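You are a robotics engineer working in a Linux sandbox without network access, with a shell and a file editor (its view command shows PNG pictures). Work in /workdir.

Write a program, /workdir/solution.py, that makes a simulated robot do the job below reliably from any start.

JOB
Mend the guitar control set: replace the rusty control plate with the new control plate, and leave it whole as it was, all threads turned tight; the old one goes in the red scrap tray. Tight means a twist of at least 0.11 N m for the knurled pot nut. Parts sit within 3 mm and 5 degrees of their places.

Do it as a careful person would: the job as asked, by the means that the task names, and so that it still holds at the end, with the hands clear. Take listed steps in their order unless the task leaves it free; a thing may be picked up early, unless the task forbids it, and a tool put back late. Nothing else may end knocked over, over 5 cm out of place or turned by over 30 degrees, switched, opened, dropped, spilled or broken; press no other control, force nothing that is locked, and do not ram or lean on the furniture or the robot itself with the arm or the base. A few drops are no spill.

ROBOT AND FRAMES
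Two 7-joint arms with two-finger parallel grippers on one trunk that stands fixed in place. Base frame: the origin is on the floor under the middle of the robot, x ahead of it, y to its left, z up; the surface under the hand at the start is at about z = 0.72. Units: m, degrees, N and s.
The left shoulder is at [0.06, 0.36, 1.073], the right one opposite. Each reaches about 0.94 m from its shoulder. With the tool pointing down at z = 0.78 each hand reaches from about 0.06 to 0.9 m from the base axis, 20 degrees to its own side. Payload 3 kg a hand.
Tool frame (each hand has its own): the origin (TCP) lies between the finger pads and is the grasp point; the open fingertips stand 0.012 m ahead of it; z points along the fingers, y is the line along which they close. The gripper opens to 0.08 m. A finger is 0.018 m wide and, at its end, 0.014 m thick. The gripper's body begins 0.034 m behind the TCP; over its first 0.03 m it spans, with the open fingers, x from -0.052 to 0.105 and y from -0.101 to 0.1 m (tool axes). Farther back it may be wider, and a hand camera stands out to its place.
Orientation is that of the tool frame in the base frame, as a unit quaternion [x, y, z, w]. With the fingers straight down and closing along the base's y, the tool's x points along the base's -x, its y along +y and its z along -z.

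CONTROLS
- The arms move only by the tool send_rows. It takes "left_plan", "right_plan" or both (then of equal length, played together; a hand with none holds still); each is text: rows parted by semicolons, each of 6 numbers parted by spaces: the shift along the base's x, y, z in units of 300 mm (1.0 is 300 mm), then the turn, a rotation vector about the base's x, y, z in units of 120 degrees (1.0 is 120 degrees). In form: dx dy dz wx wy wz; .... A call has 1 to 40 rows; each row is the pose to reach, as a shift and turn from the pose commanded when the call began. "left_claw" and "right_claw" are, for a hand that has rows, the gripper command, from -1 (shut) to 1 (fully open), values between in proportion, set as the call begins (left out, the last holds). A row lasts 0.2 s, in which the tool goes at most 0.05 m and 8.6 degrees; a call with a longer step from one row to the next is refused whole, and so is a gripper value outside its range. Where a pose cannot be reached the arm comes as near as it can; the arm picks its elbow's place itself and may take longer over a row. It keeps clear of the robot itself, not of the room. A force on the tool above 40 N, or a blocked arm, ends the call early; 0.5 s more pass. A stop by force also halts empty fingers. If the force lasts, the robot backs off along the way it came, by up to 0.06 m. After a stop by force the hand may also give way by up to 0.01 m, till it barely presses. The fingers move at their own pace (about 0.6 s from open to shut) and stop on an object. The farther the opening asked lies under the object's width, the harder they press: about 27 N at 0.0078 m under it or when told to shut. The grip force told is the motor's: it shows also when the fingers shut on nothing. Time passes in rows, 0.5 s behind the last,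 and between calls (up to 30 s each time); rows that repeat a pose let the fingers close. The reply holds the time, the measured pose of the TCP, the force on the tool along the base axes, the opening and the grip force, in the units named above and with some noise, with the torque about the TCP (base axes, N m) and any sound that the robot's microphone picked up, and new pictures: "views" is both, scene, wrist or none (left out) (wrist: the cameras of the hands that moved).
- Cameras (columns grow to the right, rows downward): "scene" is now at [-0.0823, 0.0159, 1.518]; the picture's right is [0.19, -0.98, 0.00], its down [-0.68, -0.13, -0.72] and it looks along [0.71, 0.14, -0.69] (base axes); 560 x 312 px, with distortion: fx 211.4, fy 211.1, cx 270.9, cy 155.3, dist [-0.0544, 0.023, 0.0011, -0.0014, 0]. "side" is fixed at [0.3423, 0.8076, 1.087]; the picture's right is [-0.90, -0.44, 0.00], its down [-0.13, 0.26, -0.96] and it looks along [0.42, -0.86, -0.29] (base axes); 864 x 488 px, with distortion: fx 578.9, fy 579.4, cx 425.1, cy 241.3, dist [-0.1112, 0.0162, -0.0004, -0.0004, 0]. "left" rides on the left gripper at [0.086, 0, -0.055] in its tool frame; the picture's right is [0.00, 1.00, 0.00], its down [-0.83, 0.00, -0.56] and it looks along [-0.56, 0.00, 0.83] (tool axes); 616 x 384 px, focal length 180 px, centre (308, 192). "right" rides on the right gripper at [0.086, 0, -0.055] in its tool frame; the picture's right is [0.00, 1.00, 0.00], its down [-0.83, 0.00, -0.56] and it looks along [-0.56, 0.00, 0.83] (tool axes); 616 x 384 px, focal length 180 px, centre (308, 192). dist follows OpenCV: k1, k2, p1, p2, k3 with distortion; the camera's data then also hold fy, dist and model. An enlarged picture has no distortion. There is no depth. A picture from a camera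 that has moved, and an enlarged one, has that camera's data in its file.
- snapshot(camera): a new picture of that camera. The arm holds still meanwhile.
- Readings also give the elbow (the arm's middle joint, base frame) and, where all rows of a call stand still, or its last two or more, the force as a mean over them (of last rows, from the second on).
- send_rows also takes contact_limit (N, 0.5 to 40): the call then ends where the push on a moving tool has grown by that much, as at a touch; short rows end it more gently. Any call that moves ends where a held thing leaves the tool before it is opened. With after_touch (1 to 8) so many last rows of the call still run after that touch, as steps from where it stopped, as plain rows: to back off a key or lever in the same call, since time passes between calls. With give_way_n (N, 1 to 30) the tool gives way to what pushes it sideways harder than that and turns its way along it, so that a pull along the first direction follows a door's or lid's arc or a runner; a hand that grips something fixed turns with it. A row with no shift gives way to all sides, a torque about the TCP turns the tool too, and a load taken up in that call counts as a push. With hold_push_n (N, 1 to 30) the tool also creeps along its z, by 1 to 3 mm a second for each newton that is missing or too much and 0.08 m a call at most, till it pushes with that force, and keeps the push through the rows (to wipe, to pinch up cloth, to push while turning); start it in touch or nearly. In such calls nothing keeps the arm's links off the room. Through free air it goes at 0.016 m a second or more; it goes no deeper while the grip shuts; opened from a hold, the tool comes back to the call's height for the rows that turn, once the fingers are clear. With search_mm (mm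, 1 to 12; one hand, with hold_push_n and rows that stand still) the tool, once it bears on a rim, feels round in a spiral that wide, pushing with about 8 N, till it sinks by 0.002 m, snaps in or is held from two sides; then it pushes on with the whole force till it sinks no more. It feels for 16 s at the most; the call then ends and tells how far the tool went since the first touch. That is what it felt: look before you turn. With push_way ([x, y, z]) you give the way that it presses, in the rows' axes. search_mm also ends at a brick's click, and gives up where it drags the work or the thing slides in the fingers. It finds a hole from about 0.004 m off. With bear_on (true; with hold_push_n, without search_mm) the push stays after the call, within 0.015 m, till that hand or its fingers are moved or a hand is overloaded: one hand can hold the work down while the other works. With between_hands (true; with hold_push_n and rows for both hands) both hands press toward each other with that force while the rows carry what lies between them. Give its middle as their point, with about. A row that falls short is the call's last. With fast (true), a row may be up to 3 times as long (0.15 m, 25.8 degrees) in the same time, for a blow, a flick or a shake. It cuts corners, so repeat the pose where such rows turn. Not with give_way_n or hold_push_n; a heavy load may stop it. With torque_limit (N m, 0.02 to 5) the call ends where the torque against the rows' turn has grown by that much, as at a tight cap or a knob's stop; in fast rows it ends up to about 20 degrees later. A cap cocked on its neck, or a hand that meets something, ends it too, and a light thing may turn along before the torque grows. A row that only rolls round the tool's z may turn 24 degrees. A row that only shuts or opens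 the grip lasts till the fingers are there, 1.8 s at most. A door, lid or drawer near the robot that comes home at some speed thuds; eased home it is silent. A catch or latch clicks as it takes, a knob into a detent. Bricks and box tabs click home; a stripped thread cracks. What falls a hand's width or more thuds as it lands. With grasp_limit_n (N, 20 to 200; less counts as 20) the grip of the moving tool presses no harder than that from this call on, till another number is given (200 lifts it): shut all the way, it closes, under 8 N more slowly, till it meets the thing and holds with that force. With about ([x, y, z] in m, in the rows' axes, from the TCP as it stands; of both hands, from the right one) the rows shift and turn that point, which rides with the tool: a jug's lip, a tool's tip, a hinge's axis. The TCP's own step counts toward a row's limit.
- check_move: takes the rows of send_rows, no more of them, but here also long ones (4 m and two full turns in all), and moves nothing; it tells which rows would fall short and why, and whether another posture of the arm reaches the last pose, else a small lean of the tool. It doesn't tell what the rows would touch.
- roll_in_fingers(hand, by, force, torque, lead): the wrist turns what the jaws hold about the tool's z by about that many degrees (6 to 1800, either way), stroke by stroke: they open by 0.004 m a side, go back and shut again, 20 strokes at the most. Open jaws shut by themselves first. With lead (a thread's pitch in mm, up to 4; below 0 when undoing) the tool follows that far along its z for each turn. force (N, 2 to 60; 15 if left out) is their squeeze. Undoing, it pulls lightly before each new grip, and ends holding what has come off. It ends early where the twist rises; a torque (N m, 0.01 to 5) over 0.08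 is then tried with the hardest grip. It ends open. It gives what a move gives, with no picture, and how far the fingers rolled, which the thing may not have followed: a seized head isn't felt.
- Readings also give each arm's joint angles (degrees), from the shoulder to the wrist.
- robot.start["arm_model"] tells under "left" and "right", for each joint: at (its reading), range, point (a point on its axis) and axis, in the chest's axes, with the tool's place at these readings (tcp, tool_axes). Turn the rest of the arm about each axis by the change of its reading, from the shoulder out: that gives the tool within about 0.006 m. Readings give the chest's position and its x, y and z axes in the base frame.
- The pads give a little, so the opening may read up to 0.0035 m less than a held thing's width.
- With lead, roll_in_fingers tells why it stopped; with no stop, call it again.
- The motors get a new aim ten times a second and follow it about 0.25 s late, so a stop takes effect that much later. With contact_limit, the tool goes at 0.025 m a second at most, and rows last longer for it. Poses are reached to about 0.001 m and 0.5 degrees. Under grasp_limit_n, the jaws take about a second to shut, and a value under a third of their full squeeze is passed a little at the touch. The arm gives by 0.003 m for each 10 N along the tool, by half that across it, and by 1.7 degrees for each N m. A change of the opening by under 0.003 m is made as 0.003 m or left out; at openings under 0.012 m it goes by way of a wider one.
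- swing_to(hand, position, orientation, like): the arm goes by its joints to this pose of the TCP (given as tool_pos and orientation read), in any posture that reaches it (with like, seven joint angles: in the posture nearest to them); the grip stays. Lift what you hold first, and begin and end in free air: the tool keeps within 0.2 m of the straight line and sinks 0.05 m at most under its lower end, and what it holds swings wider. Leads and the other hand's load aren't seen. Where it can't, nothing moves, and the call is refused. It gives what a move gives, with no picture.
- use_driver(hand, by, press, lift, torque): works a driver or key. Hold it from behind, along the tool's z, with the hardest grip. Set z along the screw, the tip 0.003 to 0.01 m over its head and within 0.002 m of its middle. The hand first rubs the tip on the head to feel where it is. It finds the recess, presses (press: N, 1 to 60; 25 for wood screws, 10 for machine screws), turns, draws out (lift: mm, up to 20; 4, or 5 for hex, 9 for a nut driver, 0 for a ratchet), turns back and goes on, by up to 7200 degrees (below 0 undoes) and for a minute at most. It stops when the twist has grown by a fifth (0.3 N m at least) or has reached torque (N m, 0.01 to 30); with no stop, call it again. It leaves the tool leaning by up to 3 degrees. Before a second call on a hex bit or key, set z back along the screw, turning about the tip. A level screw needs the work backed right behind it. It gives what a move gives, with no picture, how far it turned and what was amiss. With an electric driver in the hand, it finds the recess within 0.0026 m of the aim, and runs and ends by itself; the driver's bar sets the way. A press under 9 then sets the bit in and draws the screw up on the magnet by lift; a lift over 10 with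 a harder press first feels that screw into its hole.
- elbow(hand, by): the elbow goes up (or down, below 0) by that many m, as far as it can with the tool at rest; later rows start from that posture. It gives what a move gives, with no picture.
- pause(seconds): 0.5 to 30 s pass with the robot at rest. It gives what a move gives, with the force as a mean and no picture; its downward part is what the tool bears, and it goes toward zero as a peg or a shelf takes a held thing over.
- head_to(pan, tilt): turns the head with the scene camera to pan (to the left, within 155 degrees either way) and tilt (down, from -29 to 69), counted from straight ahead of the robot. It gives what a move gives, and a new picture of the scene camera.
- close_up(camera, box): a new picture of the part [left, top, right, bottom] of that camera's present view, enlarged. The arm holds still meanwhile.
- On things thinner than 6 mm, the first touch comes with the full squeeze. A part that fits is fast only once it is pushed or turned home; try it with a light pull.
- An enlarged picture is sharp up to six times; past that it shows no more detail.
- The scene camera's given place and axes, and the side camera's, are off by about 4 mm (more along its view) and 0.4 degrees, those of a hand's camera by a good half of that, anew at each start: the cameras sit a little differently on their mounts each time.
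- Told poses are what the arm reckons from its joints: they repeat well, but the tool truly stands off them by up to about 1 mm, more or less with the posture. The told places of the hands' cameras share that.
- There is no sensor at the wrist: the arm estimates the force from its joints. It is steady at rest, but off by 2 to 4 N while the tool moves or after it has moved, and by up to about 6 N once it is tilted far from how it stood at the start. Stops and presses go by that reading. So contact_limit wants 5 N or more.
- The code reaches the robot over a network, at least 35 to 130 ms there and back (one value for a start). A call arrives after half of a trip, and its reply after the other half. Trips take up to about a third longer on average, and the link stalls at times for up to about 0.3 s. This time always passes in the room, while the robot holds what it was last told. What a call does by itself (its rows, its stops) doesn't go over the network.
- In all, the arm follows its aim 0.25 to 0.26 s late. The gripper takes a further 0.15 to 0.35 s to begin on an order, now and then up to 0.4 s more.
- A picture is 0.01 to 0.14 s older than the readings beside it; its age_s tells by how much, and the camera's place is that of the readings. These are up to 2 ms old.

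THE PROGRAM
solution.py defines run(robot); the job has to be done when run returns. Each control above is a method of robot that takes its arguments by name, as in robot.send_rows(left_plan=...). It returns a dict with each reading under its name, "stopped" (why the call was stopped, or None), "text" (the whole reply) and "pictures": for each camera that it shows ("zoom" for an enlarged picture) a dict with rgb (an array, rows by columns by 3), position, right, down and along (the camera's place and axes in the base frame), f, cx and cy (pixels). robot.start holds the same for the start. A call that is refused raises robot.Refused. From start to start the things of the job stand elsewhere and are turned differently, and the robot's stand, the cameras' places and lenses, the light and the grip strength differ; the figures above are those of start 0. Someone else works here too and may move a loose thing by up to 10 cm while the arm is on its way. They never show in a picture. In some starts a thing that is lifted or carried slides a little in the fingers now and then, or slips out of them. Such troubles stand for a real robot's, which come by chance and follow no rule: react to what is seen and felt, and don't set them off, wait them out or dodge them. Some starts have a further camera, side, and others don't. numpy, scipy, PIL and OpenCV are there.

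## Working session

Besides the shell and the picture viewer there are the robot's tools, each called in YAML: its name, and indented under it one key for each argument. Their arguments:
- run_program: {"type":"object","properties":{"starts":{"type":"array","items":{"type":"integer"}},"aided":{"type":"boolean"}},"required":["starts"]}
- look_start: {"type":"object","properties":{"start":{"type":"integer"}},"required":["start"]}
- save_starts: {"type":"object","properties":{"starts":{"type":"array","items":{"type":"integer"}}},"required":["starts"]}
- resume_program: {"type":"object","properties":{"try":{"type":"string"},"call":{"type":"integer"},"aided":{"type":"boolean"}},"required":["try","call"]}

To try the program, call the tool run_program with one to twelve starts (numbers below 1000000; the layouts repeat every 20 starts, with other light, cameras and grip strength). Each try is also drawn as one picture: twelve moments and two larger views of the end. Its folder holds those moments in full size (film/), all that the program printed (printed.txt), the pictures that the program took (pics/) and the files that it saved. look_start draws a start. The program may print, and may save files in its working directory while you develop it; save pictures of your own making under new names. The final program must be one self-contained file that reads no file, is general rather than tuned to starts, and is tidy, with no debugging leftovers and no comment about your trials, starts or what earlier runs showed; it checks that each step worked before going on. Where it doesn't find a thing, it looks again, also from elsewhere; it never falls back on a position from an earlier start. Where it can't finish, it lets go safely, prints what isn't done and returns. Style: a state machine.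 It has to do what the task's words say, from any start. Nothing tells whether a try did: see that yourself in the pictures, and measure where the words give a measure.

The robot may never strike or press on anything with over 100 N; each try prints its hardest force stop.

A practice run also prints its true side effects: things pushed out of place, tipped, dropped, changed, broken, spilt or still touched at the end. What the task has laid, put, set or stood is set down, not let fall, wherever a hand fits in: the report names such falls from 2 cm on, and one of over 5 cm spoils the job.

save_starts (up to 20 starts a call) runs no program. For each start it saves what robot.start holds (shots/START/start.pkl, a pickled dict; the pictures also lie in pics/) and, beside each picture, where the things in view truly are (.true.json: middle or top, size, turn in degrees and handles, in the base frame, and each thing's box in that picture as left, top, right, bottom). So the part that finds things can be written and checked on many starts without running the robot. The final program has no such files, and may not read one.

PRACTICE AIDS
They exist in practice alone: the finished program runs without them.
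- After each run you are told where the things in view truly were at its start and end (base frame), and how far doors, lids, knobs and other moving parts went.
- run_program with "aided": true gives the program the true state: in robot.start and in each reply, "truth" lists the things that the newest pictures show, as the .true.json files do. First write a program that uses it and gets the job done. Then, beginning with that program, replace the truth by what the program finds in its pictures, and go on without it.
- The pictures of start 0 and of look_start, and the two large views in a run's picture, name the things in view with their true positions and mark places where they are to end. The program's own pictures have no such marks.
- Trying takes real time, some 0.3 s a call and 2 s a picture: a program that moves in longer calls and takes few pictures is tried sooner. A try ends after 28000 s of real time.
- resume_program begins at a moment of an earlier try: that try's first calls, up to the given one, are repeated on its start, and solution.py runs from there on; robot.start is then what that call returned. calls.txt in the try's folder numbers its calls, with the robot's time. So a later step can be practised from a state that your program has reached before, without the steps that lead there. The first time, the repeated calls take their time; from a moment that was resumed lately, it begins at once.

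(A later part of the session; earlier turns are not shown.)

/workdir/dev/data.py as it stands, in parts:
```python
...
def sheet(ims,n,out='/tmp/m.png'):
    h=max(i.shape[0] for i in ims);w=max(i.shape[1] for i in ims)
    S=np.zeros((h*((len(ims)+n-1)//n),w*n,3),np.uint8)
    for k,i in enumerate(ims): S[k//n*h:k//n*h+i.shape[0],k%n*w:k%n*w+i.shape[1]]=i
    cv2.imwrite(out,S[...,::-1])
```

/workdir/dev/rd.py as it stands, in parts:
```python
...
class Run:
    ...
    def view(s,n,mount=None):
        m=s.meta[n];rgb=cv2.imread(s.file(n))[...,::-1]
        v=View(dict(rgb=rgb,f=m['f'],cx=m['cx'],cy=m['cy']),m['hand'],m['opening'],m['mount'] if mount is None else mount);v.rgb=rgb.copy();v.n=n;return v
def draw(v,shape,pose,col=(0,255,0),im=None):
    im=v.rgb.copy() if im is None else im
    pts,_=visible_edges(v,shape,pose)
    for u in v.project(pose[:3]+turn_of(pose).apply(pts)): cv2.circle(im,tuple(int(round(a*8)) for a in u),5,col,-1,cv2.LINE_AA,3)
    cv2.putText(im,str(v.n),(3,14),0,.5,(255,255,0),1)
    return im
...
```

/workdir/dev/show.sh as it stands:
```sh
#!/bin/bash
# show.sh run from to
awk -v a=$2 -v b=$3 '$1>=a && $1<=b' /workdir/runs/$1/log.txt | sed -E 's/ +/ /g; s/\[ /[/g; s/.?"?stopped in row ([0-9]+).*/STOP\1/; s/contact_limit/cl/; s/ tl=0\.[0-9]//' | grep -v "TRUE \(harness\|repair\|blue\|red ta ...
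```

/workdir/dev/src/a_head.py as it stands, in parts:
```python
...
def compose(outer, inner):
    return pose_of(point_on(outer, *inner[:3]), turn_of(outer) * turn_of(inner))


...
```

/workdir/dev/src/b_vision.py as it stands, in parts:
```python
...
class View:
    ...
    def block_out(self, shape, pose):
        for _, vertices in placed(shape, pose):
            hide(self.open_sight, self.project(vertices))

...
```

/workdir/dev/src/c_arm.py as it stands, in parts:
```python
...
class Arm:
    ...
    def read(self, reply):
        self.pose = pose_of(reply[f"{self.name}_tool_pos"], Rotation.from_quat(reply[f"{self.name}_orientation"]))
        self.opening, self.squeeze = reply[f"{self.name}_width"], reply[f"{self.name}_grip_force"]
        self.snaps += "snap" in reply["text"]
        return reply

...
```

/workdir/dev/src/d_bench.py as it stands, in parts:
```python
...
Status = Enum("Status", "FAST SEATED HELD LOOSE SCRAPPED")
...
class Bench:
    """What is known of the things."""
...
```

```bash
cd /workdir/dev; ./show.sh 027_start3 226 247 160; echo; ./show.sh 027_start8 222 258 160; echo; ./show.sh 027_start12 243 266 160; echo;  ./show.sh 027_start12 480 486 160; echo; ./show.sh 027_start18 54 63 160
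```

```text
 226 391.9 l 11 [0.6 0.2 -42.5 0.2 0.3 0.1] {'cl': 9} -> [694.7 160.5 752.3] h=-90.1 w=47.2 g=0.1 F=[-0.9, -2.0, -1.6] Mz=0.01 
 227 395.4 l 15 [0. 0. -15. 0. 0. 0.] {'cl': 5} -> [695.1 160.9 741.3] h=-90.1 w=47.2 g=0.0 F=[-1.7, -0.3, 2.1] Mz=0.01 STOP14
 228 396.3 l 2 [0. 0. 4.5 0. 0. 0. ] -> [695. 160.6 746.1] h=-90.1 w=47.2 g=0.1 F=[1.2, 0.0, -0.1] Mz=-0.03 
 229 397.5 l 3 [-0.4 -0.5 0. -0. -0.1 0.1] -> [694.7 159.6 746. ] h=-90.1 w=47.2 g=0.0 F=[0.4, -0.3, 0.3] Mz=-0.06 
 230 398.7 l 3 [-0.1 0.5 0.1 -0. -0.1 0.1] -> [694.9 160.5 746.2] h=-90.1 w=47.2 g=0.1 F=[0.1, 0.3, -0.7] Mz=-0.01 
 231 398.7 fit PLATE [231] q=0.85 [694.4 163.9 738.1 -0.3 -0.4 -89.9] d [-0.1 -0.2 0. 0. 0. 0.1] 
 232 400.9 l 1 [0. 0. 0. 0. 0. 0.] o=0 {'grasp_limit_n': 200} -> [694.5 160.7 745.9] h=-89.7 w=32.8 g=23.7 F=[-0.2, -0.9, -1.5] Mz=0.0 
 233 403.3 l 9 [0. 0. 35. 0. 0. 0.] -> [694.4 160.3 780.8] h=-89.7 w=32.8 g=23.4 F=[1.0, 0.0, -2.4] Mz=-0.06 
 233 403.3 == fit_plate new plate
 234 403.3 TRUE new control plate [0.695, 0.164, 0.774] -90.0 1
 234 403.3 fit PLATE [234] q=0.91 [694.4 163.5 772.7 -0.4 -0.5 -89.8] d [0. 0. -0.3 -0.1 -0.1 0.1] 
 235 404.6 l 5 [0. 0. 45.2 0. 0. 0. ] -> [694.5 160.5 826.7] h=-89.7 w=0.0 g=18.8 F=[0.3, -0.1, -0.3] Mz=0.03 [STOP4
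 235 404.6 !! SETBACK fit_plate the left hand was stopped on its way
 235 404.6 == recover new plate
 236 405.4 l 1 [0. 0. 0. 0. 0. 0.] -> [694.6 160.5 826.8] h=-89.7 w=0.0 g=18.6 F=[0.0, -1.4, -0.7] Mz=0.05 
 237 406.8 l 1 [0. 0. 0. 0. 0. 0.] o=10 -> [694.6 160.5 826.8] h=-89.7 w=10.1 g=0.0 F=[0.0, -1.4, -0.7] Mz=0.04 
 237 406.8 == find new plate
 237 406.8 - search new plate 
 238 410.3 l 14 [-40. 3.2 77.2 0.5 0.4 89.7] -> [654.9 164.1 903.7] h=0.0 w=10.1 g=0.2 F=[1.0, -0.4, -0.6] Mz=0.08 
 239 410.3 TRUE new control plate [0.694, 0.162, 0.739] -90.0 0
 239 410.3 cand [239] ['0.75 [698.6 159.7 729. -90. ]', '0.55 [698.6 187.7 729. -90. ]', '0.45 [696.6 115.7 729. 90. ]']
 240 412.5 l 4 [43.7 -4.4 -54.7 -0.1 -0.2 -0. ] -> [697.7 159.5 848.9] h=-0.1 w=10.1 g=0.1 F=[-0.1, -1.3, 0.2] Mz=-0.03 
 242 416.0 l 14 [0.9 0.2 0.1 0. -0. -89.9] -> [699.2 159.2 849.1] h=-89.8 w=10.1 g=0.0 F=[0.3, -0.3, -1.1] Mz=0.0 
 243 416.0 fit PLATE [241, 243] q=0.91 [693.9 161.4 737.2 -1.8 0.1 -89.8] d [-4.7 1.7 8.2 -1.8 0.1 0.2] 
 243 416.0 == pick_up new plate
 244 417.6 l 1 [0. 0. 0. 0. 0. 0.] o=47 -> [699.2 159.2 849.1] h=-89.8 w=47.2 g=0.1 F=[0.3, -0.3, -1.1] Mz=0.03 
 245 419.0 l 4 [-5.1 -1.8 -54.3 0.4 1.8 0. ] -> [694.5 157.5 795. ] h=-89.8 tl=1.9 w=47.2 g=0.0 F=[0.3, -1.7, 1.0] Mz=0.03 
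 246 419.0 fit PLATE [246] q=0.86 [693.8 161.6 737.2 -1.8 0.1 -89.9] d [-0. 0.2 0. 0. 0. -0.1] 
 247 421.9 l 11 [-0.4 0.1 -43.2 -0.3 -0.1 -0. ] {'cl': 9} -> [693.7 157.2 752.1] h=-89.8 tl=1.9 w=47.2 g=0.1 F=[-0.8, 0.3, 1.9] Mz=0.07 

 222 387.2 r 11 [-0.3 0.3 -43.2 -0.2 -0.3 -0.1] {'cl': 9} -> [544.6 112.1 752.1] h=89.8 tl=1.1 w=46.7 g=0.1 F=[-0.4, 0.2, 0.8] Mz=0.08 
 223 390.9 r 15 [0. 0. -15. 0. 0. 0.] {'cl': 5} -> [545.3 112.1 741.7] h=89.8 tl=1.1 w=46.7 g=0.1 F=[0.6, 0.1, 1.1] Mz=0.07 STOP15
 224 391.6 r 1 [0. 0. 3.7 0. 0. 0. ] -> [544.4 112. 744.9] h=89.8 tl=1.1 w=46.7 g=0.1 F=[-0.5, -0.8, 1.0] Mz=0.08 
 225 391.6 fit PLATE [225] q=0.78 [544.7 115.7 737.8 -1.3 -0.1 -90.1] d [0.3 -0.6 0. 0. 0. 0.2] 
 226 393.6 r 1 [0. 0. 0. 0. 0. 0.] o=0 {'grasp_limit_n': 200} -> [544.5 112. 744.7] h=89.8 tl=1.1 w=32.5 g=37.9 F=[-0.5, -0.7, 1.0] Mz=0.07 
 227 395.9 r 9 [0. 0. 35. 0. 0. 0.] -> [544.9 112.3 779.7] h=89.8 tl=1.2 w=32.5 g=37.6 F=[0.1, -0.5, -1.8] Mz=-0.09 
 227 395.9 == fit_plate new plate
 228 395.9 TRUE new control plate [0.545, 0.115, 0.775] -90.0 0
 228 395.9 fit PLATE [228] q=0.79 [544.7 116.2 772.8 -1. 0.5 -90.1] d [-0.3 0.2 0. 0.4 0.6 0. ] 
 229 397.8 r 5 [0. 0. 46.3 0. 0. 0. ] -> [544.5 112.5 826.8] h=89.8 tl=1.2 w=32.5 g=38.2 F=[-0.5, -1.1, -1.1] Mz=0.02 
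 230 400.4 r 10 [38.6 -195. 0.1 -0.5 -1. -0.5] -> [583. -82.7 826.7] h=89.0 w=32.5 g=37.6 F=[0.1, -0.9, -0.2] Mz=0.0 
 231 400.4 TRUE new control plate [0.584, -0.08, 0.821] -91.0 1
 231 400.4 fit HOLDER [231] q=1.00 [582.9 -81.1 729. 0. 0. -90.7] d [-0.2 -2.5 0. 0. 0. -0.1] 
 232 401.8 r 3 [-0.1 -2.3 0.2 0.3 0.3 0.2] -> [583.6 -84.9 826.5] h=89.5 w=32.5 g=38.2 F=[-1.1, -1.5, 0.0] Mz=-0.01 
 233 401.8 TRUE new control plate [0.584, -0.082, 0.821] -90.0 0
 233 401.8 fit PLATE [233] q=0.92 [583.7 -81.4 820.1 -0.4 -0.1 -90.7] d [0.2 -0.4 0.5 -0.1 -0.2 -0.3] 
 234 403.3 r 3 [-0.9 0.3 0. 0.1 -0.4 0. ] -> [582.5 -85. 827.3] h=89.5 w=32.5 g=38.4 F=[0.7, -0.5, -1.2] Mz=-0.03 
 235 404.6 r 3 [0.2 0.4 -0.8 0.1 0. 0. ] -> [582.7 -84.8 826. ] h=89.5 w=32.5 g=38.5 F=[0.7, -0.4, -1.6] Mz=-0.01 
 236 406.4 r 6 [0. 0.2 -19.6 0.1 0. 0. ] {'cl': 9} -> [582.4 -84.3 806.6] h=89.5 w=32.5 g=38.2 F=[1.0, 0.2, -0.6] Mz=-0.01 
 237 406.4 TRUE new control plate [0.583, -0.082, 0.801] -90.0 1
 237 406.4 fit PLATE [237] q=0.93 [582.7 -80.6 800.1 0.9 0. -90.5] d [0.1 0.2 -0.1 0.9 0.1 0.2] 
 238 407.8 r 3 [0.3 -0.6 0. -0. 0.9 -0.2] -> [582.6 -84.1 806.4] h=89.7 w=32.5 g=37.9 F=[0.2, 0.4, -1.6] Mz=-0.01 
 239 409.0 r 3 [0.1 -0.8 0.2 -0. 0.1 -0.3] -> [582.5 -85.2 806.2] h=89.1 w=32.5 g=37.6 F=[-0.2, -0.6, 0.3] Mz=0.01 
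 240 410.2 r 3 [0.2 0.3 -3.7 -0.1 0.2 0.2] {'cl': 9} -> [582.8 -85.3 803.1] h=89.0 tl=1.4 w=32.5 g=38.1 F=[-0.6, -0.5, -0.2] Mz=0.0 
 241 413.1 r 14 [0. 0. -14. 0. 0. 0.] {'cl': 5} -> [583.4 -84.6 793.6] h=89.0 tl=1.4 w=32.5 g=37.6 F=[-0.3, 0.7, -0.5] Mz=-0.06 STOP12
 241 413.1 !! SETBACK fit_plate the new plate does not pass the shafts
 241 413.1 == recover new plate
 242 413.9 r 1 [0. 0. 0. 0. 0. 0.] -> [583.3 -84.6 793.7] h=89.0 tl=1.3 w=32.5 g=37.9 F=[-0.1, 2.7, -0.2] Mz=-0.06 
 243 416.0 r 7 [0. 0. 32.3 0. 0. 0. ] -> [582.9 -85.6 825.8] h=89.0 tl=1.4 w=32.5 g=38.1 F=[0.2, -0.8, -1.4] Mz=-0.04 
 243 416.0 == fit_plate new plate
 244 416.0 TRUE new control plate [0.583, -0.083, 0.821] -91.0 1
 244 416.0 fit PLATE [244] q=0.92 [583. -82.3 819.7 -0.7 -0.2 -91.1] d [-0.1 -0.4 0.4 -0.3 -0.2 -0.1] 
 245 416.0 fit HOLDER [245] q=1.00 [583.2 -81.1 729. 0. 0. -90.9] d [0.3 -0. 0. 0. 0. -0.2] 
 246 416.0 fit PLATE [246] q=0.92 [583. -82.3 819.7 -0.8 -0.2 -91.1] d [0. -0. 0. -0.1 0. 0. ] 
 247 417.8 r 3 [0.2 1.2 0. 0.2 -0.8 0.2] -> [583. -83.8 825.4] h=89.4 w=32.5 g=38.0 F=[0.0, -0.3, -2.4] Mz=0.01 
 248 419.0 r 3 [0.1 -0.6 0.4 0.2 0.1 -0.1] -> [582.8 -83.8 826.2] h=89.4 w=32.5 g=38.3 F=[0.0, -0.9, -3.2] Mz=0.01 
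 249 421.0 r 7 [0.3 -0.6 -20.1 0.2 0.1 -0.1] {'cl': 9} -> [584. -85.3 806.4] h=89.3 w=32.5 g=38.2 F=[0.5, -0.3, -1.4] Mz=0.07 
 250 421.0 TRUE new control plate [0.585, -0.083, 0.801] -90.0 0
 250 421.0 fit PLATE [250] q=0.94 [584.2 -81.5 800. 0.9 0.7 -90.7] d [0.1 0.4 -0.4 0.9 0.3 0.1] 
 251 422.5 r 3 [-0.9 0.5 0. -0.7 0.9 -0.2] -> [582.8 -84.6 806.1] h=89.4 tl=1.4 w=32.5 g=38.2 F=[1.0, -0.8, -2.0] Mz=0.02 
 252 423.7 r 3 [0.3 -0.2 -3.6 0.1 0.2 -0.2] {'cl': 9} -> [582.8 -84.5 802.7] h=89.0 tl=1.7 w=32.5 g=38.3 F=[-1.4, -0.6, 0.0] Mz=-0.05 
 253 427.1 r 14 [0. 0. -14. 0. 0. 0.] {'cl': 5} -> [582.8 -84.7 788.9] h=89.0 tl=1.8 w=32.5 g=37.6 F=[0.3, 0.1, 0.2] Mz=-0.05 
 254 428.3 r 3 [0.3 -0.1 -0.4 0.2 -0.2 0.2] -> [583. -84.5 788.3] h=89.0 tl=1.7 w=32.5 g=37.7 F=[0.6, 0.0, -0.9] Mz=-0.07 
 255 430.2 r 20 [0. 0. -20. 0. 0. 0.] {'cl': 5} -> [583.1 -84.7 785.5] h=89.0 tl=1.7 w=32.5 g=38.5 F=[0.5, 0.3, -0.7] Mz=-0.04 STOP6
 256 430.2 TRUE new control plate [0.583, -0.082, 0.78] -91.0 1
 256 430.2 fit PLATE [256] q=0.90 [583.2 -81.2 779.3 -0.1 0.2 -91. ] d [-0.1 -0.3 0.2 0.1 -0.1 0. ] 
 257 434.6 r 1 [0. 0. 0. 0. 0. 0.] {'hold_push_n': 8, 'search_mm': 2} -> [583.7 -82.8 776.4] h=89.0 tl=1.1 w=32.5 g=37.6 F=[1.3, 0.0, 1.1] Mz=0.11 ['the right t
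 258 436.2 r 12 [0. 0. -12. 0. 0. 0.] {'cl': 8} -> [583.7 -82.8 776.4] h=89.0 tl=1.1 w=32.5 g=38.0 F=[1.0, -0.7, 0.4] Mz=0.09 STOP5

 243 433.1 l 10 [39. -194.9 0.7 0.1 -0.1 -0.4] -> [634.2 -34.2 827.5] h=-90.2 w=33.1 g=22.7 F=[0.4, 0.7, -1.2] Mz=-0.02 
 244 433.1 TRUE new control plate [0.634, -0.031, 0.822] -90.0 1
 244 433.1 fit HOLDER [244] q=0.89 [633.9 -27.4 729. 0. 0. -89.8] d [0. 2.5 0. 0. 0. 0.3] 
 245 434.6 l 3 [-0.2 2.8 -1. -0.2 -0.1 0.3] -> [634.2 -31.2 825.5] h=-90.2 w=33.1 g=23.3 F=[0.5, 0.8, -1.7] Mz=0.01 
 246 434.6 TRUE new control plate [0.634, -0.028, 0.82] -90.0 1
 246 434.6 fit PLATE [246] q=0.85 [634.1 -27.8 818.4 -0. -0.2 -90.2] d [-0.1 -0.6 -0.6 0.1 -0.4 -0.1] 
 247 436.8 l 6 [-0.2 0.3 -18.4 0.2 -0. 0.4] {'cl': 9} -> [633.6 -31.1 807.1] h=-89.7 w=33.1 g=23.0 F=[0.4, 1.2, -1.2] Mz=0.09 
 248 436.8 TRUE new control plate [0.634, -0.028, 0.801] -90.0 1
 248 436.8 fit PLATE [248] q=0.94 [633.5 -27.3 800.6 1.2 0.1 -89.8] d [-0. 0.4 0.6 0.8 0.4 -0.1] 
 249 438.3 l 3 [0.5 -0.2 0. -0.1 1.2 -0. ] -> [633.6 -31.3 807.4] h=-89.7 tl=1.6 w=33.1 g=23.0 F=[1.0, 1.6, -1.8] Mz=0.13 
 250 439.5 l 3 [0.5 0. -0.3 -0.2 -0.1 0. ] -> [634.5 -31.3 807.3] h=-89.7 tl=1.7 w=33.1 g=23.4 F=[0.9, 1.4, -1.0] Mz=0.14 
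 251 440.8 l 3 [-0.4 0. -4.8 0.2 -0.1 -0. ] {'cl': 9} -> [634.6 -31.3 802.2] h=-89.7 tl=1.7 w=33.1 g=23.1 F=[0.0, 2.1, -2.0] Mz=0.11 
 252 443.2 l 14 [0. 0. -14. 0. 0. 0.] {'cl': 5} -> [634. -31.8 796.2] h=-89.7 tl=1.5 w=33.1 g=22.7 F=[0.8, -0.5, -1.7] Mz=0.1 STOP9
 252 443.2 !! SETBACK fit_plate the new plate does not pass the shafts
 252 443.2 == recover new plate
 253 444.1 l 1 [0. 0. 0. 0. 0. 0.] -> [634. -31.8 796.3] h=-89.7 tl=1.3 w=33.1 g=22.7 F=[1.1, -1.9, -1.6] Mz=0.09 
 254 445.9 l 6 [0. 0. 29.7 0. 0. 0. ] -> [634.8 -30.5 826.1] h=-89.7 tl=1.3 w=33.1 g=23.2 F=[1.2, 0.5, -1.1] Mz=0.04 
 254 445.9 == fit_plate new plate
 255 445.9 TRUE new control plate [0.634, -0.027, 0.82] -90.0 0
 255 445.9 fit PLATE [255] q=0.93 [634.6 -27. 819.1 0.3 -0.4 -89.8] d [0. -0.3 -0.4 0.1 -0.2 0. ] 
 256 445.9 fit HOLDER [256] q=0.92 [634.5 -29.9 729. 0. 0. -89.8] d [0.5 -2.5 0. 0. 0. 0. ] 
 257 447.7 l 3 [-0.1 -3. 0.8 0.4 0.3 0. ] -> [634.2 -33.8 826.5] h=-89.7 tl=1.8 w=33.1 g=22.9 F=[0.3, 0.1, -0.8] Mz=0.03 
 258 447.7 TRUE new control plate [0.634, -0.03, 0.821] -90.0 1
 258 447.7 fit PLATE [258] q=0.91 [634. -30.3 819.5 -0.2 0.2 -89.8] d [0. -0.1 -0. 0. 0. 0. ] 
 259 449.2 l 3 [0.4 0.4 0. -0.2 -0.2 -0. ] -> [634.1 -33.8 826.3] h=-89.7 tl=1.3 w=33.1 g=23.1 F=[1.1, -0.7, -1.6] Mz=0.03 
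 260 450.5 l 3 [0.5 0.4 0.2 -0.2 0.3 -0. ] -> [635.4 -33.1 826.7] h=-89.7 tl=2.0 w=33.1 g=23.3 F=[0.0, 0.0, -0.2] Mz=-0.03 
 261 452.3 l 6 [-0.8 -0.3 -19.7 0.3 -0.4 -0. ] {'cl': 9} -> [634. -33.7 806.7] h=-89.7 tl=1.3 w=33.1 g=23.2 F=[0.9, 0.7, -2.0] Mz=0.01 
 262 452.3 TRUE new control plate [0.634, -0.03, 0.801] -90.0 1
 262 452.3 fit PLATE [262] q=0.93 [633.8 -29.9 800. 0.5 0.3 -89.8] d [-0. 0.3 0.3 0.3 0.1 -0.1] 
 263 453.9 l 3 [0.7 0. 0. -0.3 0.5 0. ] -> [635. -33.6 807. ] h=-89.7 tl=2.0 w=33.1 g=22.8 F=[0.1, 0.7, -0.8] Mz=-0.04 
 264 455.1 l 3 [-0.3 -0.1 -4.3 0.2 -0.1 0. ] {'cl': 9} -> [635.1 -33.9 802.7] h=-89.7 tl=2.0 w=33.1 g=23.3 F=[-0.6, 1.2, -1.7] Mz=-0.01 
 265 458.6 l 14 [0. 0. -14. 0. 0. 0.] {'cl': 5} -> [635. -33.1 788.4] h=-89.7 tl=2.0 w=33.1 g=23.7 F=[-0.7, 2.4, -2.3] Mz=0.06 
 266 459.8 l 3 [-0.3 -0.6 0.3 0.2 -0.1 0. ] -> [634.7 -34.4 788.8] h=-89.7 tl=1.8 w=33.1 g=23.2 F=[-0.4, 1.5, -2.2] Mz=0.0 

 480 813.9 fit KNOB [480] q=0.84 [559.3 -51.9 729. 0. 0. -85.3] d [-0.6 -0. 0. 0. 0. 0.9] 
 481 815.4 r 1 [0. 0. 0. 0. 0. 0.] o=0 {'grasp_limit_n': 200} -> [560.2 -52. 742.2] h=2.7 w=19.0 g=23.0 F=[-0.4, 1.6, 1.6] Mz=0.03 
 482 817.9 r 9 [0. 0. 35. 0. 0. 0.] -> [560. -52.2 777.5] h=2.7 w=19.0 g=22.6 F=[-0.3, 0.6, 0.5] Mz=-0.15 
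 482 817.9 == fit_knob outer knob
 483 819.2 r 5 [0. 0. 48.5 -0. 0. -0. ] -> [559.7 -52.4 826.4] h=2.7 w=0.0 g=18.1 F=[-2.1, 2.0, 0.6] Mz=0.06 [STOP5
 483 819.2 !! SETBACK fit_knob the right hand was stopped on its way
 483 819.2 == recover outer knob
 484 820.1 r 1 [0. 0. 0. 0. 0. 0.] -> [559.7 -52.2 826.2] h=2.7 w=0.0 g=17.8 F=[-2.0, 2.0, 0.5] Mz=0.07 
 485 821.3 r 1 [0. 0. 0. 0. 0. 0.] o=10 -> [559.7 -52.2 826.2] h=2.7 w=9.9 g=0.1 F=[-2.3, 2.0, 0.5] Mz=0.07 
 485 821.3 == find outer knob
 485 821.3 - search outer knob 
 486 823.0 r 5 [-40.9 0.5 77.8 0.1 0.1 -3.4] -> [518.5 -52.1 904. ] h=-0.9 w=9.9 g=0.1 F=[-0.3, 1.8, 1.2] Mz=0.0 

 54 89.7 r 9 [-0.2 -0.1 -34.8 -0.2 -0.1 0.1] {'cl': 9} -> [635.3 -34.6 794. ] h=0.1 w=32.9 g=0.2 F=[1.5, -1.1, 1.2] Mz=-0.02 
 55 91.2 r 1 [0. 0. 0. 0. 0. 0.] o=0 {'grasp_limit_n': 200} -> [635.4 -34.4 794.2] h=0.6 w=19.0 g=23.4 F=[-0.3, 0.8, 0.0] Mz=0.03 
 56 93.8 r 10 [0. 0. 20. 0. 0. 0.] -> [634.8 -33.9 814.2] h=0.6 w=19.0 g=22.7 F=[-0.2, 0.0, -0.2] Mz=-0.18 ['heard: pop']
 56 93.8 == park middle knob
 56 93.8 - free_spot middle knob
 57 95.0 r 3 [0. 0. 11.8 -0. 0. -0. ] -> [634.8 -33.9 825.6] h=0.6 w=19.0 g=23.1 F=[-0.6, 0.8, 0.4] Mz=-0.06 
 58 96.6 r 6 [-75.6 53. 0.4 0.1 0. -0.3] -> [559.6 19. 826.1] h=0.1 w=0.0 g=18.1 F=[-0.1, 0.5, -0.9] Mz=-0.04 [STOP6
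 58 96.6 !! SETBACK park the right hand was stopped on its way
 58 96.6 == recover middle knob
 59 97.3 r 1 [0. 0. 0. 0. 0. 0.] -> [559.6 19. 826.2] h=0.1 w=0.0 g=17.5 F=[-0.6, 0.6, -0.5] Mz=-0.05 
 60 98.5 r 1 [0. 0. 0. 0. 0. 0.] o=10 -> [559.6 18.9 826.2] h=0.1 w=10.1 g=0.1 F=[-0.6, 0.5, -0.5] Mz=-0.06 
 60 98.5 == find middle knob
 60 98.5 - search middle knob 
 61 100.1 r 5 [-40.3 0.1 77.8 0.1 0.1 0.1] -> [519.4 19.2 904. ] h=0.1 w=10.1 g=0.1 F=[-0.4, -0.1, -0.4] Mz=-0.04 
 62 100.1 TRUE knurled pot nut [0.634, -0.088, 0.775] -90.0 0
 62 100.1 TRUE knurled control knob [0.553, 0.013, 0.739] -102.0 0
 62 100.1 cand [62] ['0.90 [551.8 13.2 729. 0. ]', '0.18 [523.3 133.2 729. 0. ]', '0.17 [577.3 100.2 729. 0. ]']
 63 101.6 r 4 [32.4 -6. -55. -0. 0.1 0.1] -> [551.5 12.9 848.2] h=0.6 w=10.1 g=0.0 F=[1.6, 1.3, 1.3] Mz=-0.06 
```

```bash
cd /workdir/dev; cat > v1.py <<'E'
from rd import *
exec(open('/workdir/dev/src/c_arm.py').read()+open('/workdir/dev/src/d_bench.py').read())
def redo(run,n):
    R=Run(run);f=[f for f in R.fits if f['views']==[n]][0];b=Bench()
    for p,x in zip(b.parts,f['fitted']): p.status=Status.FAST if x else Status.LOOSE
    shape=b.holder.shape if f['name']=='HOLDER' else globals()[f['name']]
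    v=R.view(n)
    if f['held'] and f['name']=='HOLDER':
        p=[p for p in b.parts if p.name==f['held'][0]][0];v.block_out(p.shape,compose(v.hand,f['held'][1]))
    return draw(v,shape,f['pose'])
if __name__=='__main__':
    a=sys.argv[1:];sheet([redo(a[i],int(a[i+1])) for i in range(0,len(a),2)],2)
E
python3 v1.py 027_start8 231 027_start12 244 027_start8 256 027_start8 237; cat data.py | head -20
```

```text
import pickle,glob,cv2,numpy as np
def load(d):
    M=pickle.load(open(d+'/meta.pkl','rb'));F=[f for f in sorted(glob.glob(d+'/pics/*.png'),key=lambda s:int(s.split('/')[-1].split('_')[0])) if '/000_' not in f]
    assert len(M)==len(F),(len(M),len(F))
    for m,f in zip(M,F): m['rgb']=cv2.imread(f)[...,::-1].copy();m['file']=f
    return M
def sheet(ims,n,out='/tmp/m.png'):
    h=max(i.shape[0] for i in ims);w=max(i.shape[1] for i in ims)
    S=np.zeros((h*((len(ims)+n-1)//n),w*n,3),np.uint8)
    for k,i in enumerate(ims): S[k//n*h:k//n*h+i.shape[0],k%n*w:k%n*w+i.shape[1]]=i
    cv2.imwrite(out,S[...,::-1])
```

View /tmp/m.png

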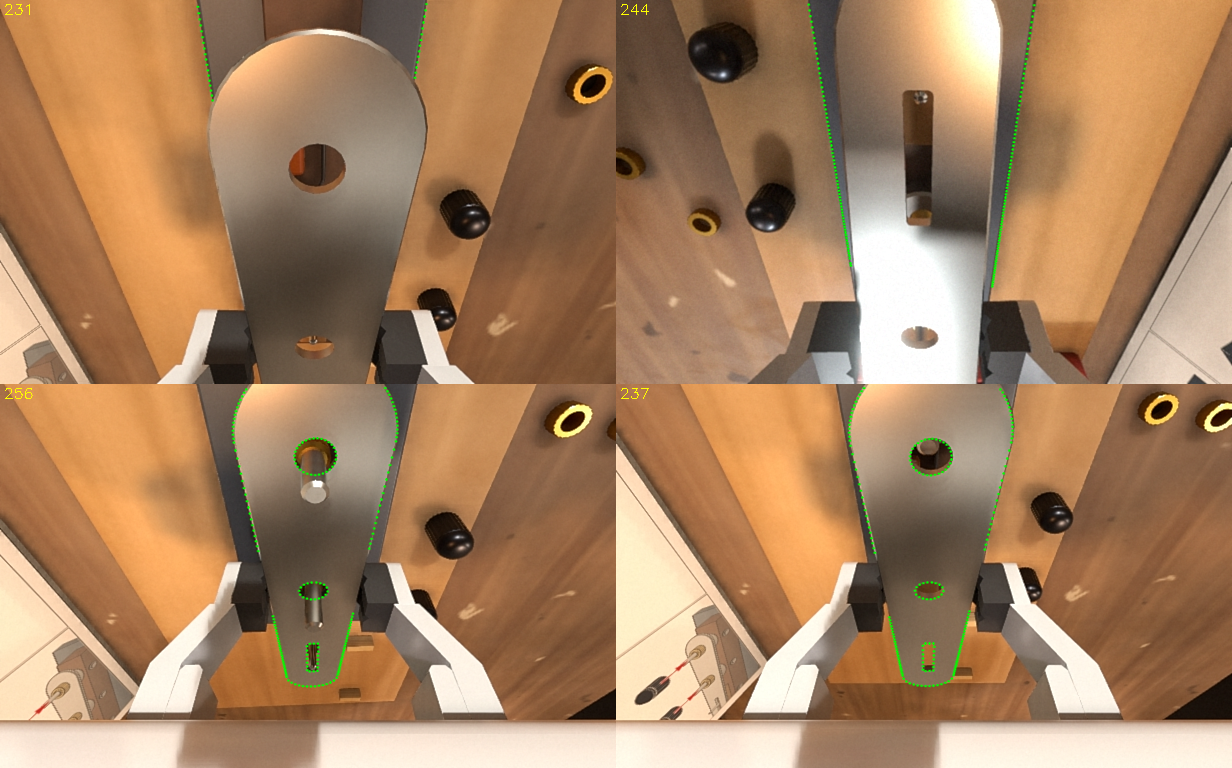

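```bash
cd /workdir/dev; for s in 8 14 13; do echo "-- $s"; grep -E "fit HOLDER|== " ../runs/027_start$s/log.txt | awk '/==/{st=$4" "$5} /HOLDER/{ if($0 !~ /, /) {gsub(/\[|\]/," "); printf "%s:%s,%s,%s | ", st,$7,$8,$12}}'; echo; done; ./show.sh 027_start8 66 100 140
```

```text
-- 8
survey :586.1,-78.7,-90.1 | pull_knob outer:585.1,-79.3,-90.4 | pull_knob middle:584.4,-79.,-90.4 | undo_nut outer:585.,-78.8,-90.5 | undo_nut middle:584.1,-78.5,-90.7 | pick_up rusty:583.1,-78.6,-90.6 | fit_plate new:582.9,-81.1,-90.7 | fit_plate new:583.2,-81.1,-90.9 | start_nut outer:584.,-78.5,-90.8 | tighten_nut outer:584.5,-79.,-90.6 | tighten_nut outer:585.,-78.2,-90.8 | start_nut middle:584.1,-78.3,-90.8 | tighten_nut middle:583.7,-78.5,-90.9 | tighten_nut middle:584.4,-78.2,-91. | fit_knob outer:584.7,-78.1,-91. | press_knob outer:584.7,-77.8,-91.1 | fit_knob middle:584.3,-78.2,-91.1 | press_knob middle:582.1,-80.7,-91.4 | inspect :582.,-80.2,-91.4 | 
-- 14
survey :585.7,21.9,-90.4 | pull_knob outer:585.1,20.,-89.8 | pull_knob middle:585.,19.9,-89.8 | undo_nut outer:584.7,19.4,-89.8 | undo_nut middle:585.4,19.1,-89.9 | pick_up rusty:585.1,18.8,-89.9 | pick_up new:586.4,19.7,-90.7 | fit_plate new:585.,18.5,-90.2 | start_nut outer:585.1,19.,-89.9 | tighten_nut outer:585.1,18.6,-89.9 | tighten_nut outer:584.9,18.7,-90. | start_nut middle:585.1,18.4,-90. | tighten_nut middle:585.5,18.,-89.9 | tighten_nut middle:586.1,17.6,-90. | fit_knob outer:585.3,17.9,-89.6 | press_knob outer:586.,18.2,-90.1 | fit_knob middle:585.8,17.5,-90.3 | press_knob middle:585.5,17.5,-90. | inspect :585.8,17.4,-90.2 | 
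-- 13
survey :684.8,71.5,-90. | pull_knob outer:685.5,69.9,-90.1 | pull_knob middle:685.,69.6,-90.2 | undo_nut outer:684.1,69.7,-90.3 | undo_nut middle:684.1,69.8,-90.5 | pick_up rusty:686.5,68.4,-90.5 | pick_up rusty:684.6,68.9,-90.4 | fit_plate new:684.1,68.9,-90.6 | start_nut outer:684.3,69.4,-90.5 | tighten_nut outer:684.1,69.7,-90.4 | tighten_nut outer:684.,69.5,-90.6 | start_nut middle:684.2,69.4,-90.6 | tighten_nut middle:684.1,69.4,-90.6 | tighten_nut middle:684.4,69.1,-90.8 | fit_knob outer:683.8,69.2,-90.6 | press_knob outer:684.1,69.,-90.5 | fit_knob middle:684.,69.,-90.7 | press_knob middle:684.1,68.7,-90.8 | inspect :684.1,68.8,-90.7 | 
 66 111.5 r 32 [0. 0. -32. 0. 0. 0.] {'cl': 5} -> [509.5 5.8 743.5] h=-0.3 w=18.7 g=37.9 F=[-0.2, 0.4, -0.2] Mz=0.14 STOP19
 67 112.8 r 1 [0. 0. 0. 0. 0. 0.] o=29 -> [509.5 5.8 743.5] h=-0.3 w=28.8 g=0.1 F=[-0.2, 0.5, -0.1] Mz=0.15 
 68 114.5 r 5 [0. 0. 40. 0. 0. 0.] -> [508.9 5.2 783.2] h=-0.3 w=28.8 g=0.0 F=[1.1, -1.4, -1.6] Mz=0.07 
 69 114.5 TRUE knurled control knob [0.51, 0.005, 0.739] -90.0 0
 69 114.5 fit KNOB [69] q=1.00 [509.5 5.6 729. 0. 0. -95.1] d [0.3 -0.1 0. 0. 0. -4.6] 
 69 114.5 == undo_nut outer nut
 70 116.2 r 5 [0. 0. 42.8 0. 0. 0. ] -> [509.3 5.4 825.9] h=-0.3 w=28.8 g=0.1 F=[0.0, -1.0, 0.8] Mz=-0.04 
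 71 117.8 r 5 [-54.9 -83.5 63.1 -0. -0.1 -0.1] -> [453.9 -78.6 889.1] h=-0.3 w=28.8 g=0.1 F=[-1.1, -1.7, 0.1] Mz=0.1 
 73 119.0 r 1 [0. 0. 0. 0. 0. 0.] o=24 -> [454. -78.5 889.1] h=-0.3 w=24.8 g=0.1 F=[-1.2, -1.6, 0.0] Mz=0.09 
 74 120.8 r 6 [130. -58.5 -63.1 -0. -0.1 -0.1] -> [584.2 -136.9 826. ] h=-0.3 w=24.8 g=0.1 F=[-0.6, -0.4, -0.3] Mz=-0.05 
 75 122.0 r 3 [-0.2 -0.1 -6.5 -0. -0.1 -0.1] -> [584.3 -136.8 820. ] h=-0.3 w=24.8 g=0.0 F=[1.6, -0.9, -0.2] Mz=-0.02 
 76 122.0 fit HOLDER [76] q=0.91 [585. -78.8 729. 0. 0. -90.5] d [0.7 0.2 0. 0. 0. -0.1] 
 77 124.6 r 9 [0.3 -0. -31.5 -0. -0.1 -0.1] {'cl': 9} -> [584.7 -137. 787.9] h=-0.3 w=24.8 g=0.1 F=[1.2, -0.8, 0.0] Mz=-0.09 
 78 126.6 r 12 [0. 0. -12. 0. 0. 0.] {'cl': 5} -> [584. -136.6 784.6] h=-0.7 w=24.8 g=0.2 F=[-0.4, 0.0, -1.1] Mz=-0.03 STOP7
 79 127.4 r 1 [0. 0. 1.5 0. 0. 0. ] -> [584.2 -136.7 785.9] h=-0.7 w=24.8 g=0.1 F=[-0.6, -0.5, -1.7] Mz=-0.04 
 80 128.6 r 3 [0. 0. 0. 0. 0. -57.3] -> [584.5 -137.2 786.4] h=-58.5 w=24.8 g=0.1 F=[-1.5, -0.9, 0.2] Mz=0.09 
 81 129.8 r 3 [0.1 0.4 -1. 0.3 -0. 0.6] -> [584.4 -136.5 785.1] h=-57.2 w=24.8 g=0.1 F=[-0.4, 0.3, -0.8] Mz=0.06 
 82 131.0 r 1 [0. 0. 0. 0. 0. 0.] o=0 {'grasp_limit_n': 36} -> [584.2 -136.6 785. ] h=-57.4 w=14.5 g=38.2 F=[-1.0, 0.4, -0.6] Mz=0.07 
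 83 134.0 r 12 [0. 0. 0.6 0. 0. 270. ] -> [583.8 -136.2 786. ] h=212.6 w=14.3 g=38.1 F=[-0.8, -0.3, -1.2] Mz=-0.03 
 84 135.2 r 1 [0. 0. 0. 0. 0. 0.] o=24 -> [583.8 -136.2 786.1] h=212.6 w=24.3 g=0.0 F=[-0.5, -0.8, -1.2] Mz=-0.04 
 85 138.2 r 12 [0. 0. 0. 0. 0. -270.6] -> [584.8 -136.8 785.7] h=-58.4 w=24.3 g=0.0 F=[-1.1, -1.0, -1.7] Mz=0.09 
 86 139.5 r 1 [0. 0. 0. 0. 0. 0.] o=0 {'grasp_limit_n': 36} -> [584.5 -136.7 785.6] h=-58.0 w=14.0 g=37.8 F=[-0.2, -3.3, -1.2] Mz=0.09 
 87 142.6 r 12 [0. 0. 0.6 0. 0. 270. ] -> [583.9 -136.9 786.5] h=212.5 w=14.0 g=38.3 F=[-4.2, -1.3, 0.0] Mz=0.1 
 88 144.2 r 1 [0. 0. 0. 0. 0. 0.] o=24 -> [584. -137. 786.5] h=212.7 w=24.0 g=0.0 F=[-0.1, -1.9, -0.5] Mz=0.11 
 89 147.2 r 12 [0. 0. 0. 0. 0. -270.7] -> [584.8 -136.5 786.3] h=-58.9 w=24.0 g=0.1 F=[1.9, -1.4, -0.8] Mz=-0.06 
 90 148.4 r 3 [-0.2 -0.3 -0.9 -0.1 -0.1 1. ] -> [583.9 -136.3 785.3] h=-57.6 w=24.0 g=0.0 F=[1.1, -0.5, -0.2] Mz=-0.06 
 91 149.6 r 3 [0.7 -0.5 0.1 0.1 0.5 -0.3] -> [584.9 -137.5 785.3] h=-58.2 w=24.0 g=0.1 F=[0.9, -1.6, -1.2] Mz=-0.04 
 92 150.8 r 1 [0. 0. 0. 0. 0. 0.] o=0 {'grasp_limit_n': 36} -> [584.9 -137.5 785.5] h=-58.2 w=14.0 g=38.6 F=[1.6, -1.8, -0.6] Mz=-0.04 
 93 153.8 r 12 [0. 0. 0.6 0. 0. 270. ] -> [584.7 -137.5 786.6] h=212.3 w=14.0 g=38.2 F=[-1.8, -1.7, 0.7] Mz=-0.02 
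 94 154.8 r 1 [0. 0. 0. 0. 0. 0.] o=24 -> [584.8 -137.5 786.6] h=212.2 w=25.0 g=0.1 F=[-0.4, -1.2, 0.7] Mz=-0.03 
 95 157.9 r 12 [0. 0. 0. 0. 0. -270.1] -> [585. -137.5 786.1] h=-58.3 w=25.0 g=0.0 F=[0.7, -0.1, 0.9] Mz=0.15 
 96 159.1 r 3 [-0.4 0.7 -0.7 -0.1 -0.5 0.4] -> [584.7 -136.2 785.6] h=-57.5 w=25.0 g=0.1 F=[1.1, -0.7, 0.3] Mz=0.12 
 97 160.3 r 1 [0. 0. 0. 0. 0. 0.] o=0 {'grasp_limit_n': 36} -> [584.8 -136.2 785.6] h=-57.5 w=14.3 g=38.0 F=[0.8, -1.0, 0.2] Mz=0.11 
 98 163.3 r 12 [0. 0. 0.6 0. 0. 270. ] -> [584.7 -135.7 786.5] h=212.7 w=14.3 g=37.6 F=[0.3, 1.9, 0.1] Mz=-0.08 
 99 164.5 r 1 [0. 0. 0. 0. 0. 0.] o=24 -> [584.6 -136.8 786.6] h=212.2 w=24.3 g=0.1 F=[0.0, -0.7, 1.1] Mz=-0.06 
 100 167.5 r 12 [0. 0. 0. 0. 0. -270.1] -> [585. -137.1 786.6] h=-58.3 w=24.3 g=0.1 F=[0.8, 1.2, -0.1] Mz=0.06 
```

```bash
cd /workdir/dev; ./show.sh 027_start8 472 492 260; grep -h "search_mm" ../runs/027_*/log.txt | sed -E 's/ +/ /g' | cut -c1-330
```

```text
 472 789.5 r 9 [0. 0. 35. 0. 0. 0.] -> [509.7 5.8 778.1] h=-2.9 w=18.7 g=38.0 F=[0.6, -1.0, -1.3] Mz=0.08 
 472 789.5 == fit_knob middle knob
 473 791.2 r 5 [0. 0. 47.9 0. 0. -0. ] -> [509.3 6.1 826.3] h=-2.9 w=18.7 g=38.0 F=[0.7, -1.5, 1.1] Mz=-0.03 
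 474 793.2 r 7 [75.2 -88.3 2.7 0.2 -0. 1.8] -> [584.4 -82.2 828.6] h=-1.1 w=18.7 g=38.5 F=[-1.0, -0.5, 1.5] Mz=0.1 
 475 793.2 TRUE knurled control knob [0.585, -0.083, 0.824] -88.0 0
 475 793.2 fit HOLDER [475] q=0.80 [584.3 -78.2 729. 0. 0. -91.1] d [-0.4 -0.3 0. 0. 0. -0. ] 
 476 795.1 r 5 [-0.3 -0.3 -14.6 0.2 -0. 0.1] {'cl': 9} -> [584.8 -82.6 813.9] h=-1.1 w=18.7 g=38.6 F=[-0.4, -1.3, 1.1] Mz=0.05 
 477 797.6 r 28 [0. 0. -28. 0. 0. 0.] {'cl': 6} -> [584.2 -82.2 806.4] h=-1.1 w=18.7 g=37.9 F=[-1.2, -1.2, 0.7] Mz=0.11 STOP10
 478 803.3 r 1 [0. 0. 0. 0. 0. 0.] {'hold_push_n': 8, 'search_mm': 2} -> [581.8 -84.1 794.9] h=-1.0 w=18.7 g=38.3 F=[-0.8, -0.6, 1.5] Mz=0.07 ['the right tool went since the first touch: [-0.0024, -0.0019, 0.0002]', STOP1
 479 804.3 r 1 [0. 0. 0. 0. 0. 0.] o=29 -> [582.6 -84. 794.9] h=-1.0 w=28.8 g=0.1 F=[-0.3, -0.2, 0.0] Mz=0.09 
 479 804.3 == press_knob middle knob
 480 805.7 r 4 [0. 0. 29.4 0. 0. 0. ] -> [582.5 -84.1 823.9] h=-1.0 w=28.8 g=0.1 F=[0.8, -0.4, 0.6] Mz=-0.02 
 481 807.4 r 1 [0. 0. 0. 0. 0. 0.] o=0 -> [582.6 -84. 823.8] h=-1.0 w=0.0 g=29.9 F=[0.9, -0.4, 0.6] Mz=-0.01 
 482 808.5 r 3 [1.6 1.8 3.5 -0.6 0.3 -0.1] -> [583.4 -82.1 827.2] h=-1.0 w=0.0 g=29.6 F=[0.5, -1.0, -0.5] Mz=0.03 
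 483 808.5 TRUE new control plate [0.582, -0.082, 0.771] -91.0 0
 483 808.5 TRUE knurled pot nut [0.582, -0.085, 0.775] -123.0 0
 483 808.5 TRUE knurled pot nut [0.581, -0.139, 0.775] -125.0 0
 483 808.5 TRUE knurled control knob [0.583, -0.085, 0.791] -88.0 0
 483 808.5 TRUE knurled control knob [0.581, -0.139, 0.79] -90.0 0
 483 808.5 fit HOLDER [483] q=0.68 [582.1 -80.7 729. 0. 0. -91.4] d [-2.2 -2.5 0. 0. 0. -0.3] 
 484 810.0 r 3 [-1.4 -2.6 0.1 -0. -0.1 -0.3] -> [582.2 -84.4 828.4] h=-1.5 w=0.0 g=29.5 F=[1.1, -2.2, -0.2] Mz=0.01 
 485 811.6 r 5 [-0.2 -0.3 -10.1 -0.1 0.5 0.1] {'cl': 9} -> [582.2 -85.2 817.9] h=-1.5 w=0.0 g=29.4 F=[0.2, 0.0, 0.8] Mz=0.01 
 486 815.9 r 24 [0. 0. -24. 0. 0. 0.] {'cl': 26} -> [582.2 -84.8 811.6] h=-1.5 w=0.0 g=29.9 F=[-1.2, -1.7, 1.1] Mz=0.07 ['heard: snap',STOP19
 487 817.1 r 3 [0. 0. 15.7 0. 0. -0. ] -> [582.2 -84.9 826.3] h=-1.5 w=0.0 g=29.1 F=[0.4, -0.5, -0.1] Mz=0.0 
 487 817.1 == inspect 
 488 818.4 r 3 [-0.1 4.2 12.7 -0. -0.1 0.1] -> [582. -81. 839.6] h=-1.0 w=0.0 g=29.7 F=[-1.8, 0.0, 0.1] Mz=0.12 
 489 818.4 TRUE knurled control knob [0.582, -0.085, 0.79] -88.0 0
 489 818.4 TRUE red scrap tray [0.596, -0.28, 0.74] -90.0 0
 489 818.4 fit HOLDER [489] q=0.93 [582. -80.2 729. 0. 0. -91.4] d [-0.1 0.5 0. 0. 0. -0. ] 
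 490 820.1 r 4 [0. 0. 36.4 -0. 0. -0. ] -> [582.2 -81.2 875.9] h=-1.0 w=0.0 g=29.3 F=[-0.3, -0.7, 0.1] Mz=0.04 
 491 823.3 r 13 [-162.2 -368.8 124.1 0. -0.2 1. ] o=80 -> [419.9 -449.8 1000.4] h=0.0 w=80.0 g=0.1 F=[-0.9, -1.0, 0.2] Mz=0.05 
 512 864.2 r 1 [0. 0. 0. 0. 0. 0.] {'hold_push_n': 8, 'search_mm': 2} -> [633. -87.9 792.9] h=-0.6 tl=0.8 w=17.9 g=23.1 F=[0.3, 0.8, 2.5] Mz=0.03 ['the right tool went since the first touch: [-0.0008, -0.0003, -0.0125]', 'stopped in row 1 (right hand): it sank and bears again, or is held from two sides; the commanded pose is now
 469 801.8 r 1 [0. 0. 0. 0. 0. 0.] {'hold_push_n': 8, 'search_mm': 2} -> [586.7 -39.7 794.9] h=1.0 tl=0.4 w=19.2 g=21.9 F=[0.1, -0.2, 1.7] Mz=0.0 ['the right tool went since the first touch: [-0.0003, 0.0006, 0.0002]', 'stopped in row 1 (right hand): it sank and bears again, or is held from two sides; the commanded pose is now t
 497 849.0 l 1 [0. 0. 0. 0. 0. 0.] {'hold_push_n': 8, 'search_mm': 2} -> [586.5 14. 793.8] h=0.1 tl=0.2 w=19.2 g=21.9 F=[1.9, 1.4, 0.1] Mz=0.24 ['the left tool went since the first touch: [0.0002, 0.0006, -0.0121]', 'stopped in row 1 (left hand): it sank and bears again, or is held from two sides; the commanded pose is now the m
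 255 422.0 l 1 [0. 0. 0. 0. 0. 0.] {'hold_push_n': 8, 'search_mm': 2} -> [584.8 16.6 776.7] h=-90.3 tl=2.2 w=32.8 g=31.7 F=[-0.7, 1.3, -0.8] Mz=0.1 ['the left tool went since the first touch: [0.0003, 0.0024, -0.009]', 'stopped in row 1 (left hand): it sank and bears again, or is held from two sides; the commanded pose is now th
 256 433.1 l 1 [0. 0. 0. 0. 0. 0.] {'hold_push_n': 8, 'search_mm': 2} -> [633.7 -34.9 776.6] h=-89.4 tl=1.4 w=32.6 g=22.8 F=[-0.4, -0.1, -1.3] Mz=0.05 ['the left tool went since the first touch: [-0.0003, 0.0024, -0.0093]', 'stopped in row 1 (left hand): it sank and bears again, or is held from two sides; the commanded pose is n
 492 853.4 l 1 [0. 0. 0. 0. 0. 0.] {'hold_push_n': 8, 'search_mm': 2} -> [585.7 15.1 794.2] h=-1.3 tl=0.2 w=18.9 g=42.2 F=[0.0, 0.8, 2.7] Mz=0.22 ['the left tool went since the first touch: [0.0, 0.0006, -0.0122]', 'stopped in row 1 (left hand): it sank and bears again, or is held from two sides; the commanded pose is now the me
 257 434.6 r 1 [0. 0. 0. 0. 0. 0.] {'hold_push_n': 8, 'search_mm': 2} -> [583.7 -82.8 776.4] h=89.0 tl=1.1 w=32.5 g=37.6 F=[1.3, 0.0, 1.1] Mz=0.11 ['the right tool went since the first touch: [0.0005, 0.0016, -0.009]', 'stopped in row 1 (right hand): it sank and bears again, or is held from two sides; the commanded pose is now t
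 478 803.3 r 1 [0. 0. 0. 0. 0. 0.] {'hold_push_n': 8, 'search_mm': 2} -> [581.8 -84.1 794.9] h=-1.0 tl=0.7 w=18.7 g=38.3 F=[-0.8, -0.6, 1.5] Mz=0.07 ['the right tool went since the first touch: [-0.0024, -0.0019, 0.0002]', 'stopped in row 1 (right hand): it sank and bears again, or is held from two sides; the commanded pose is n
```

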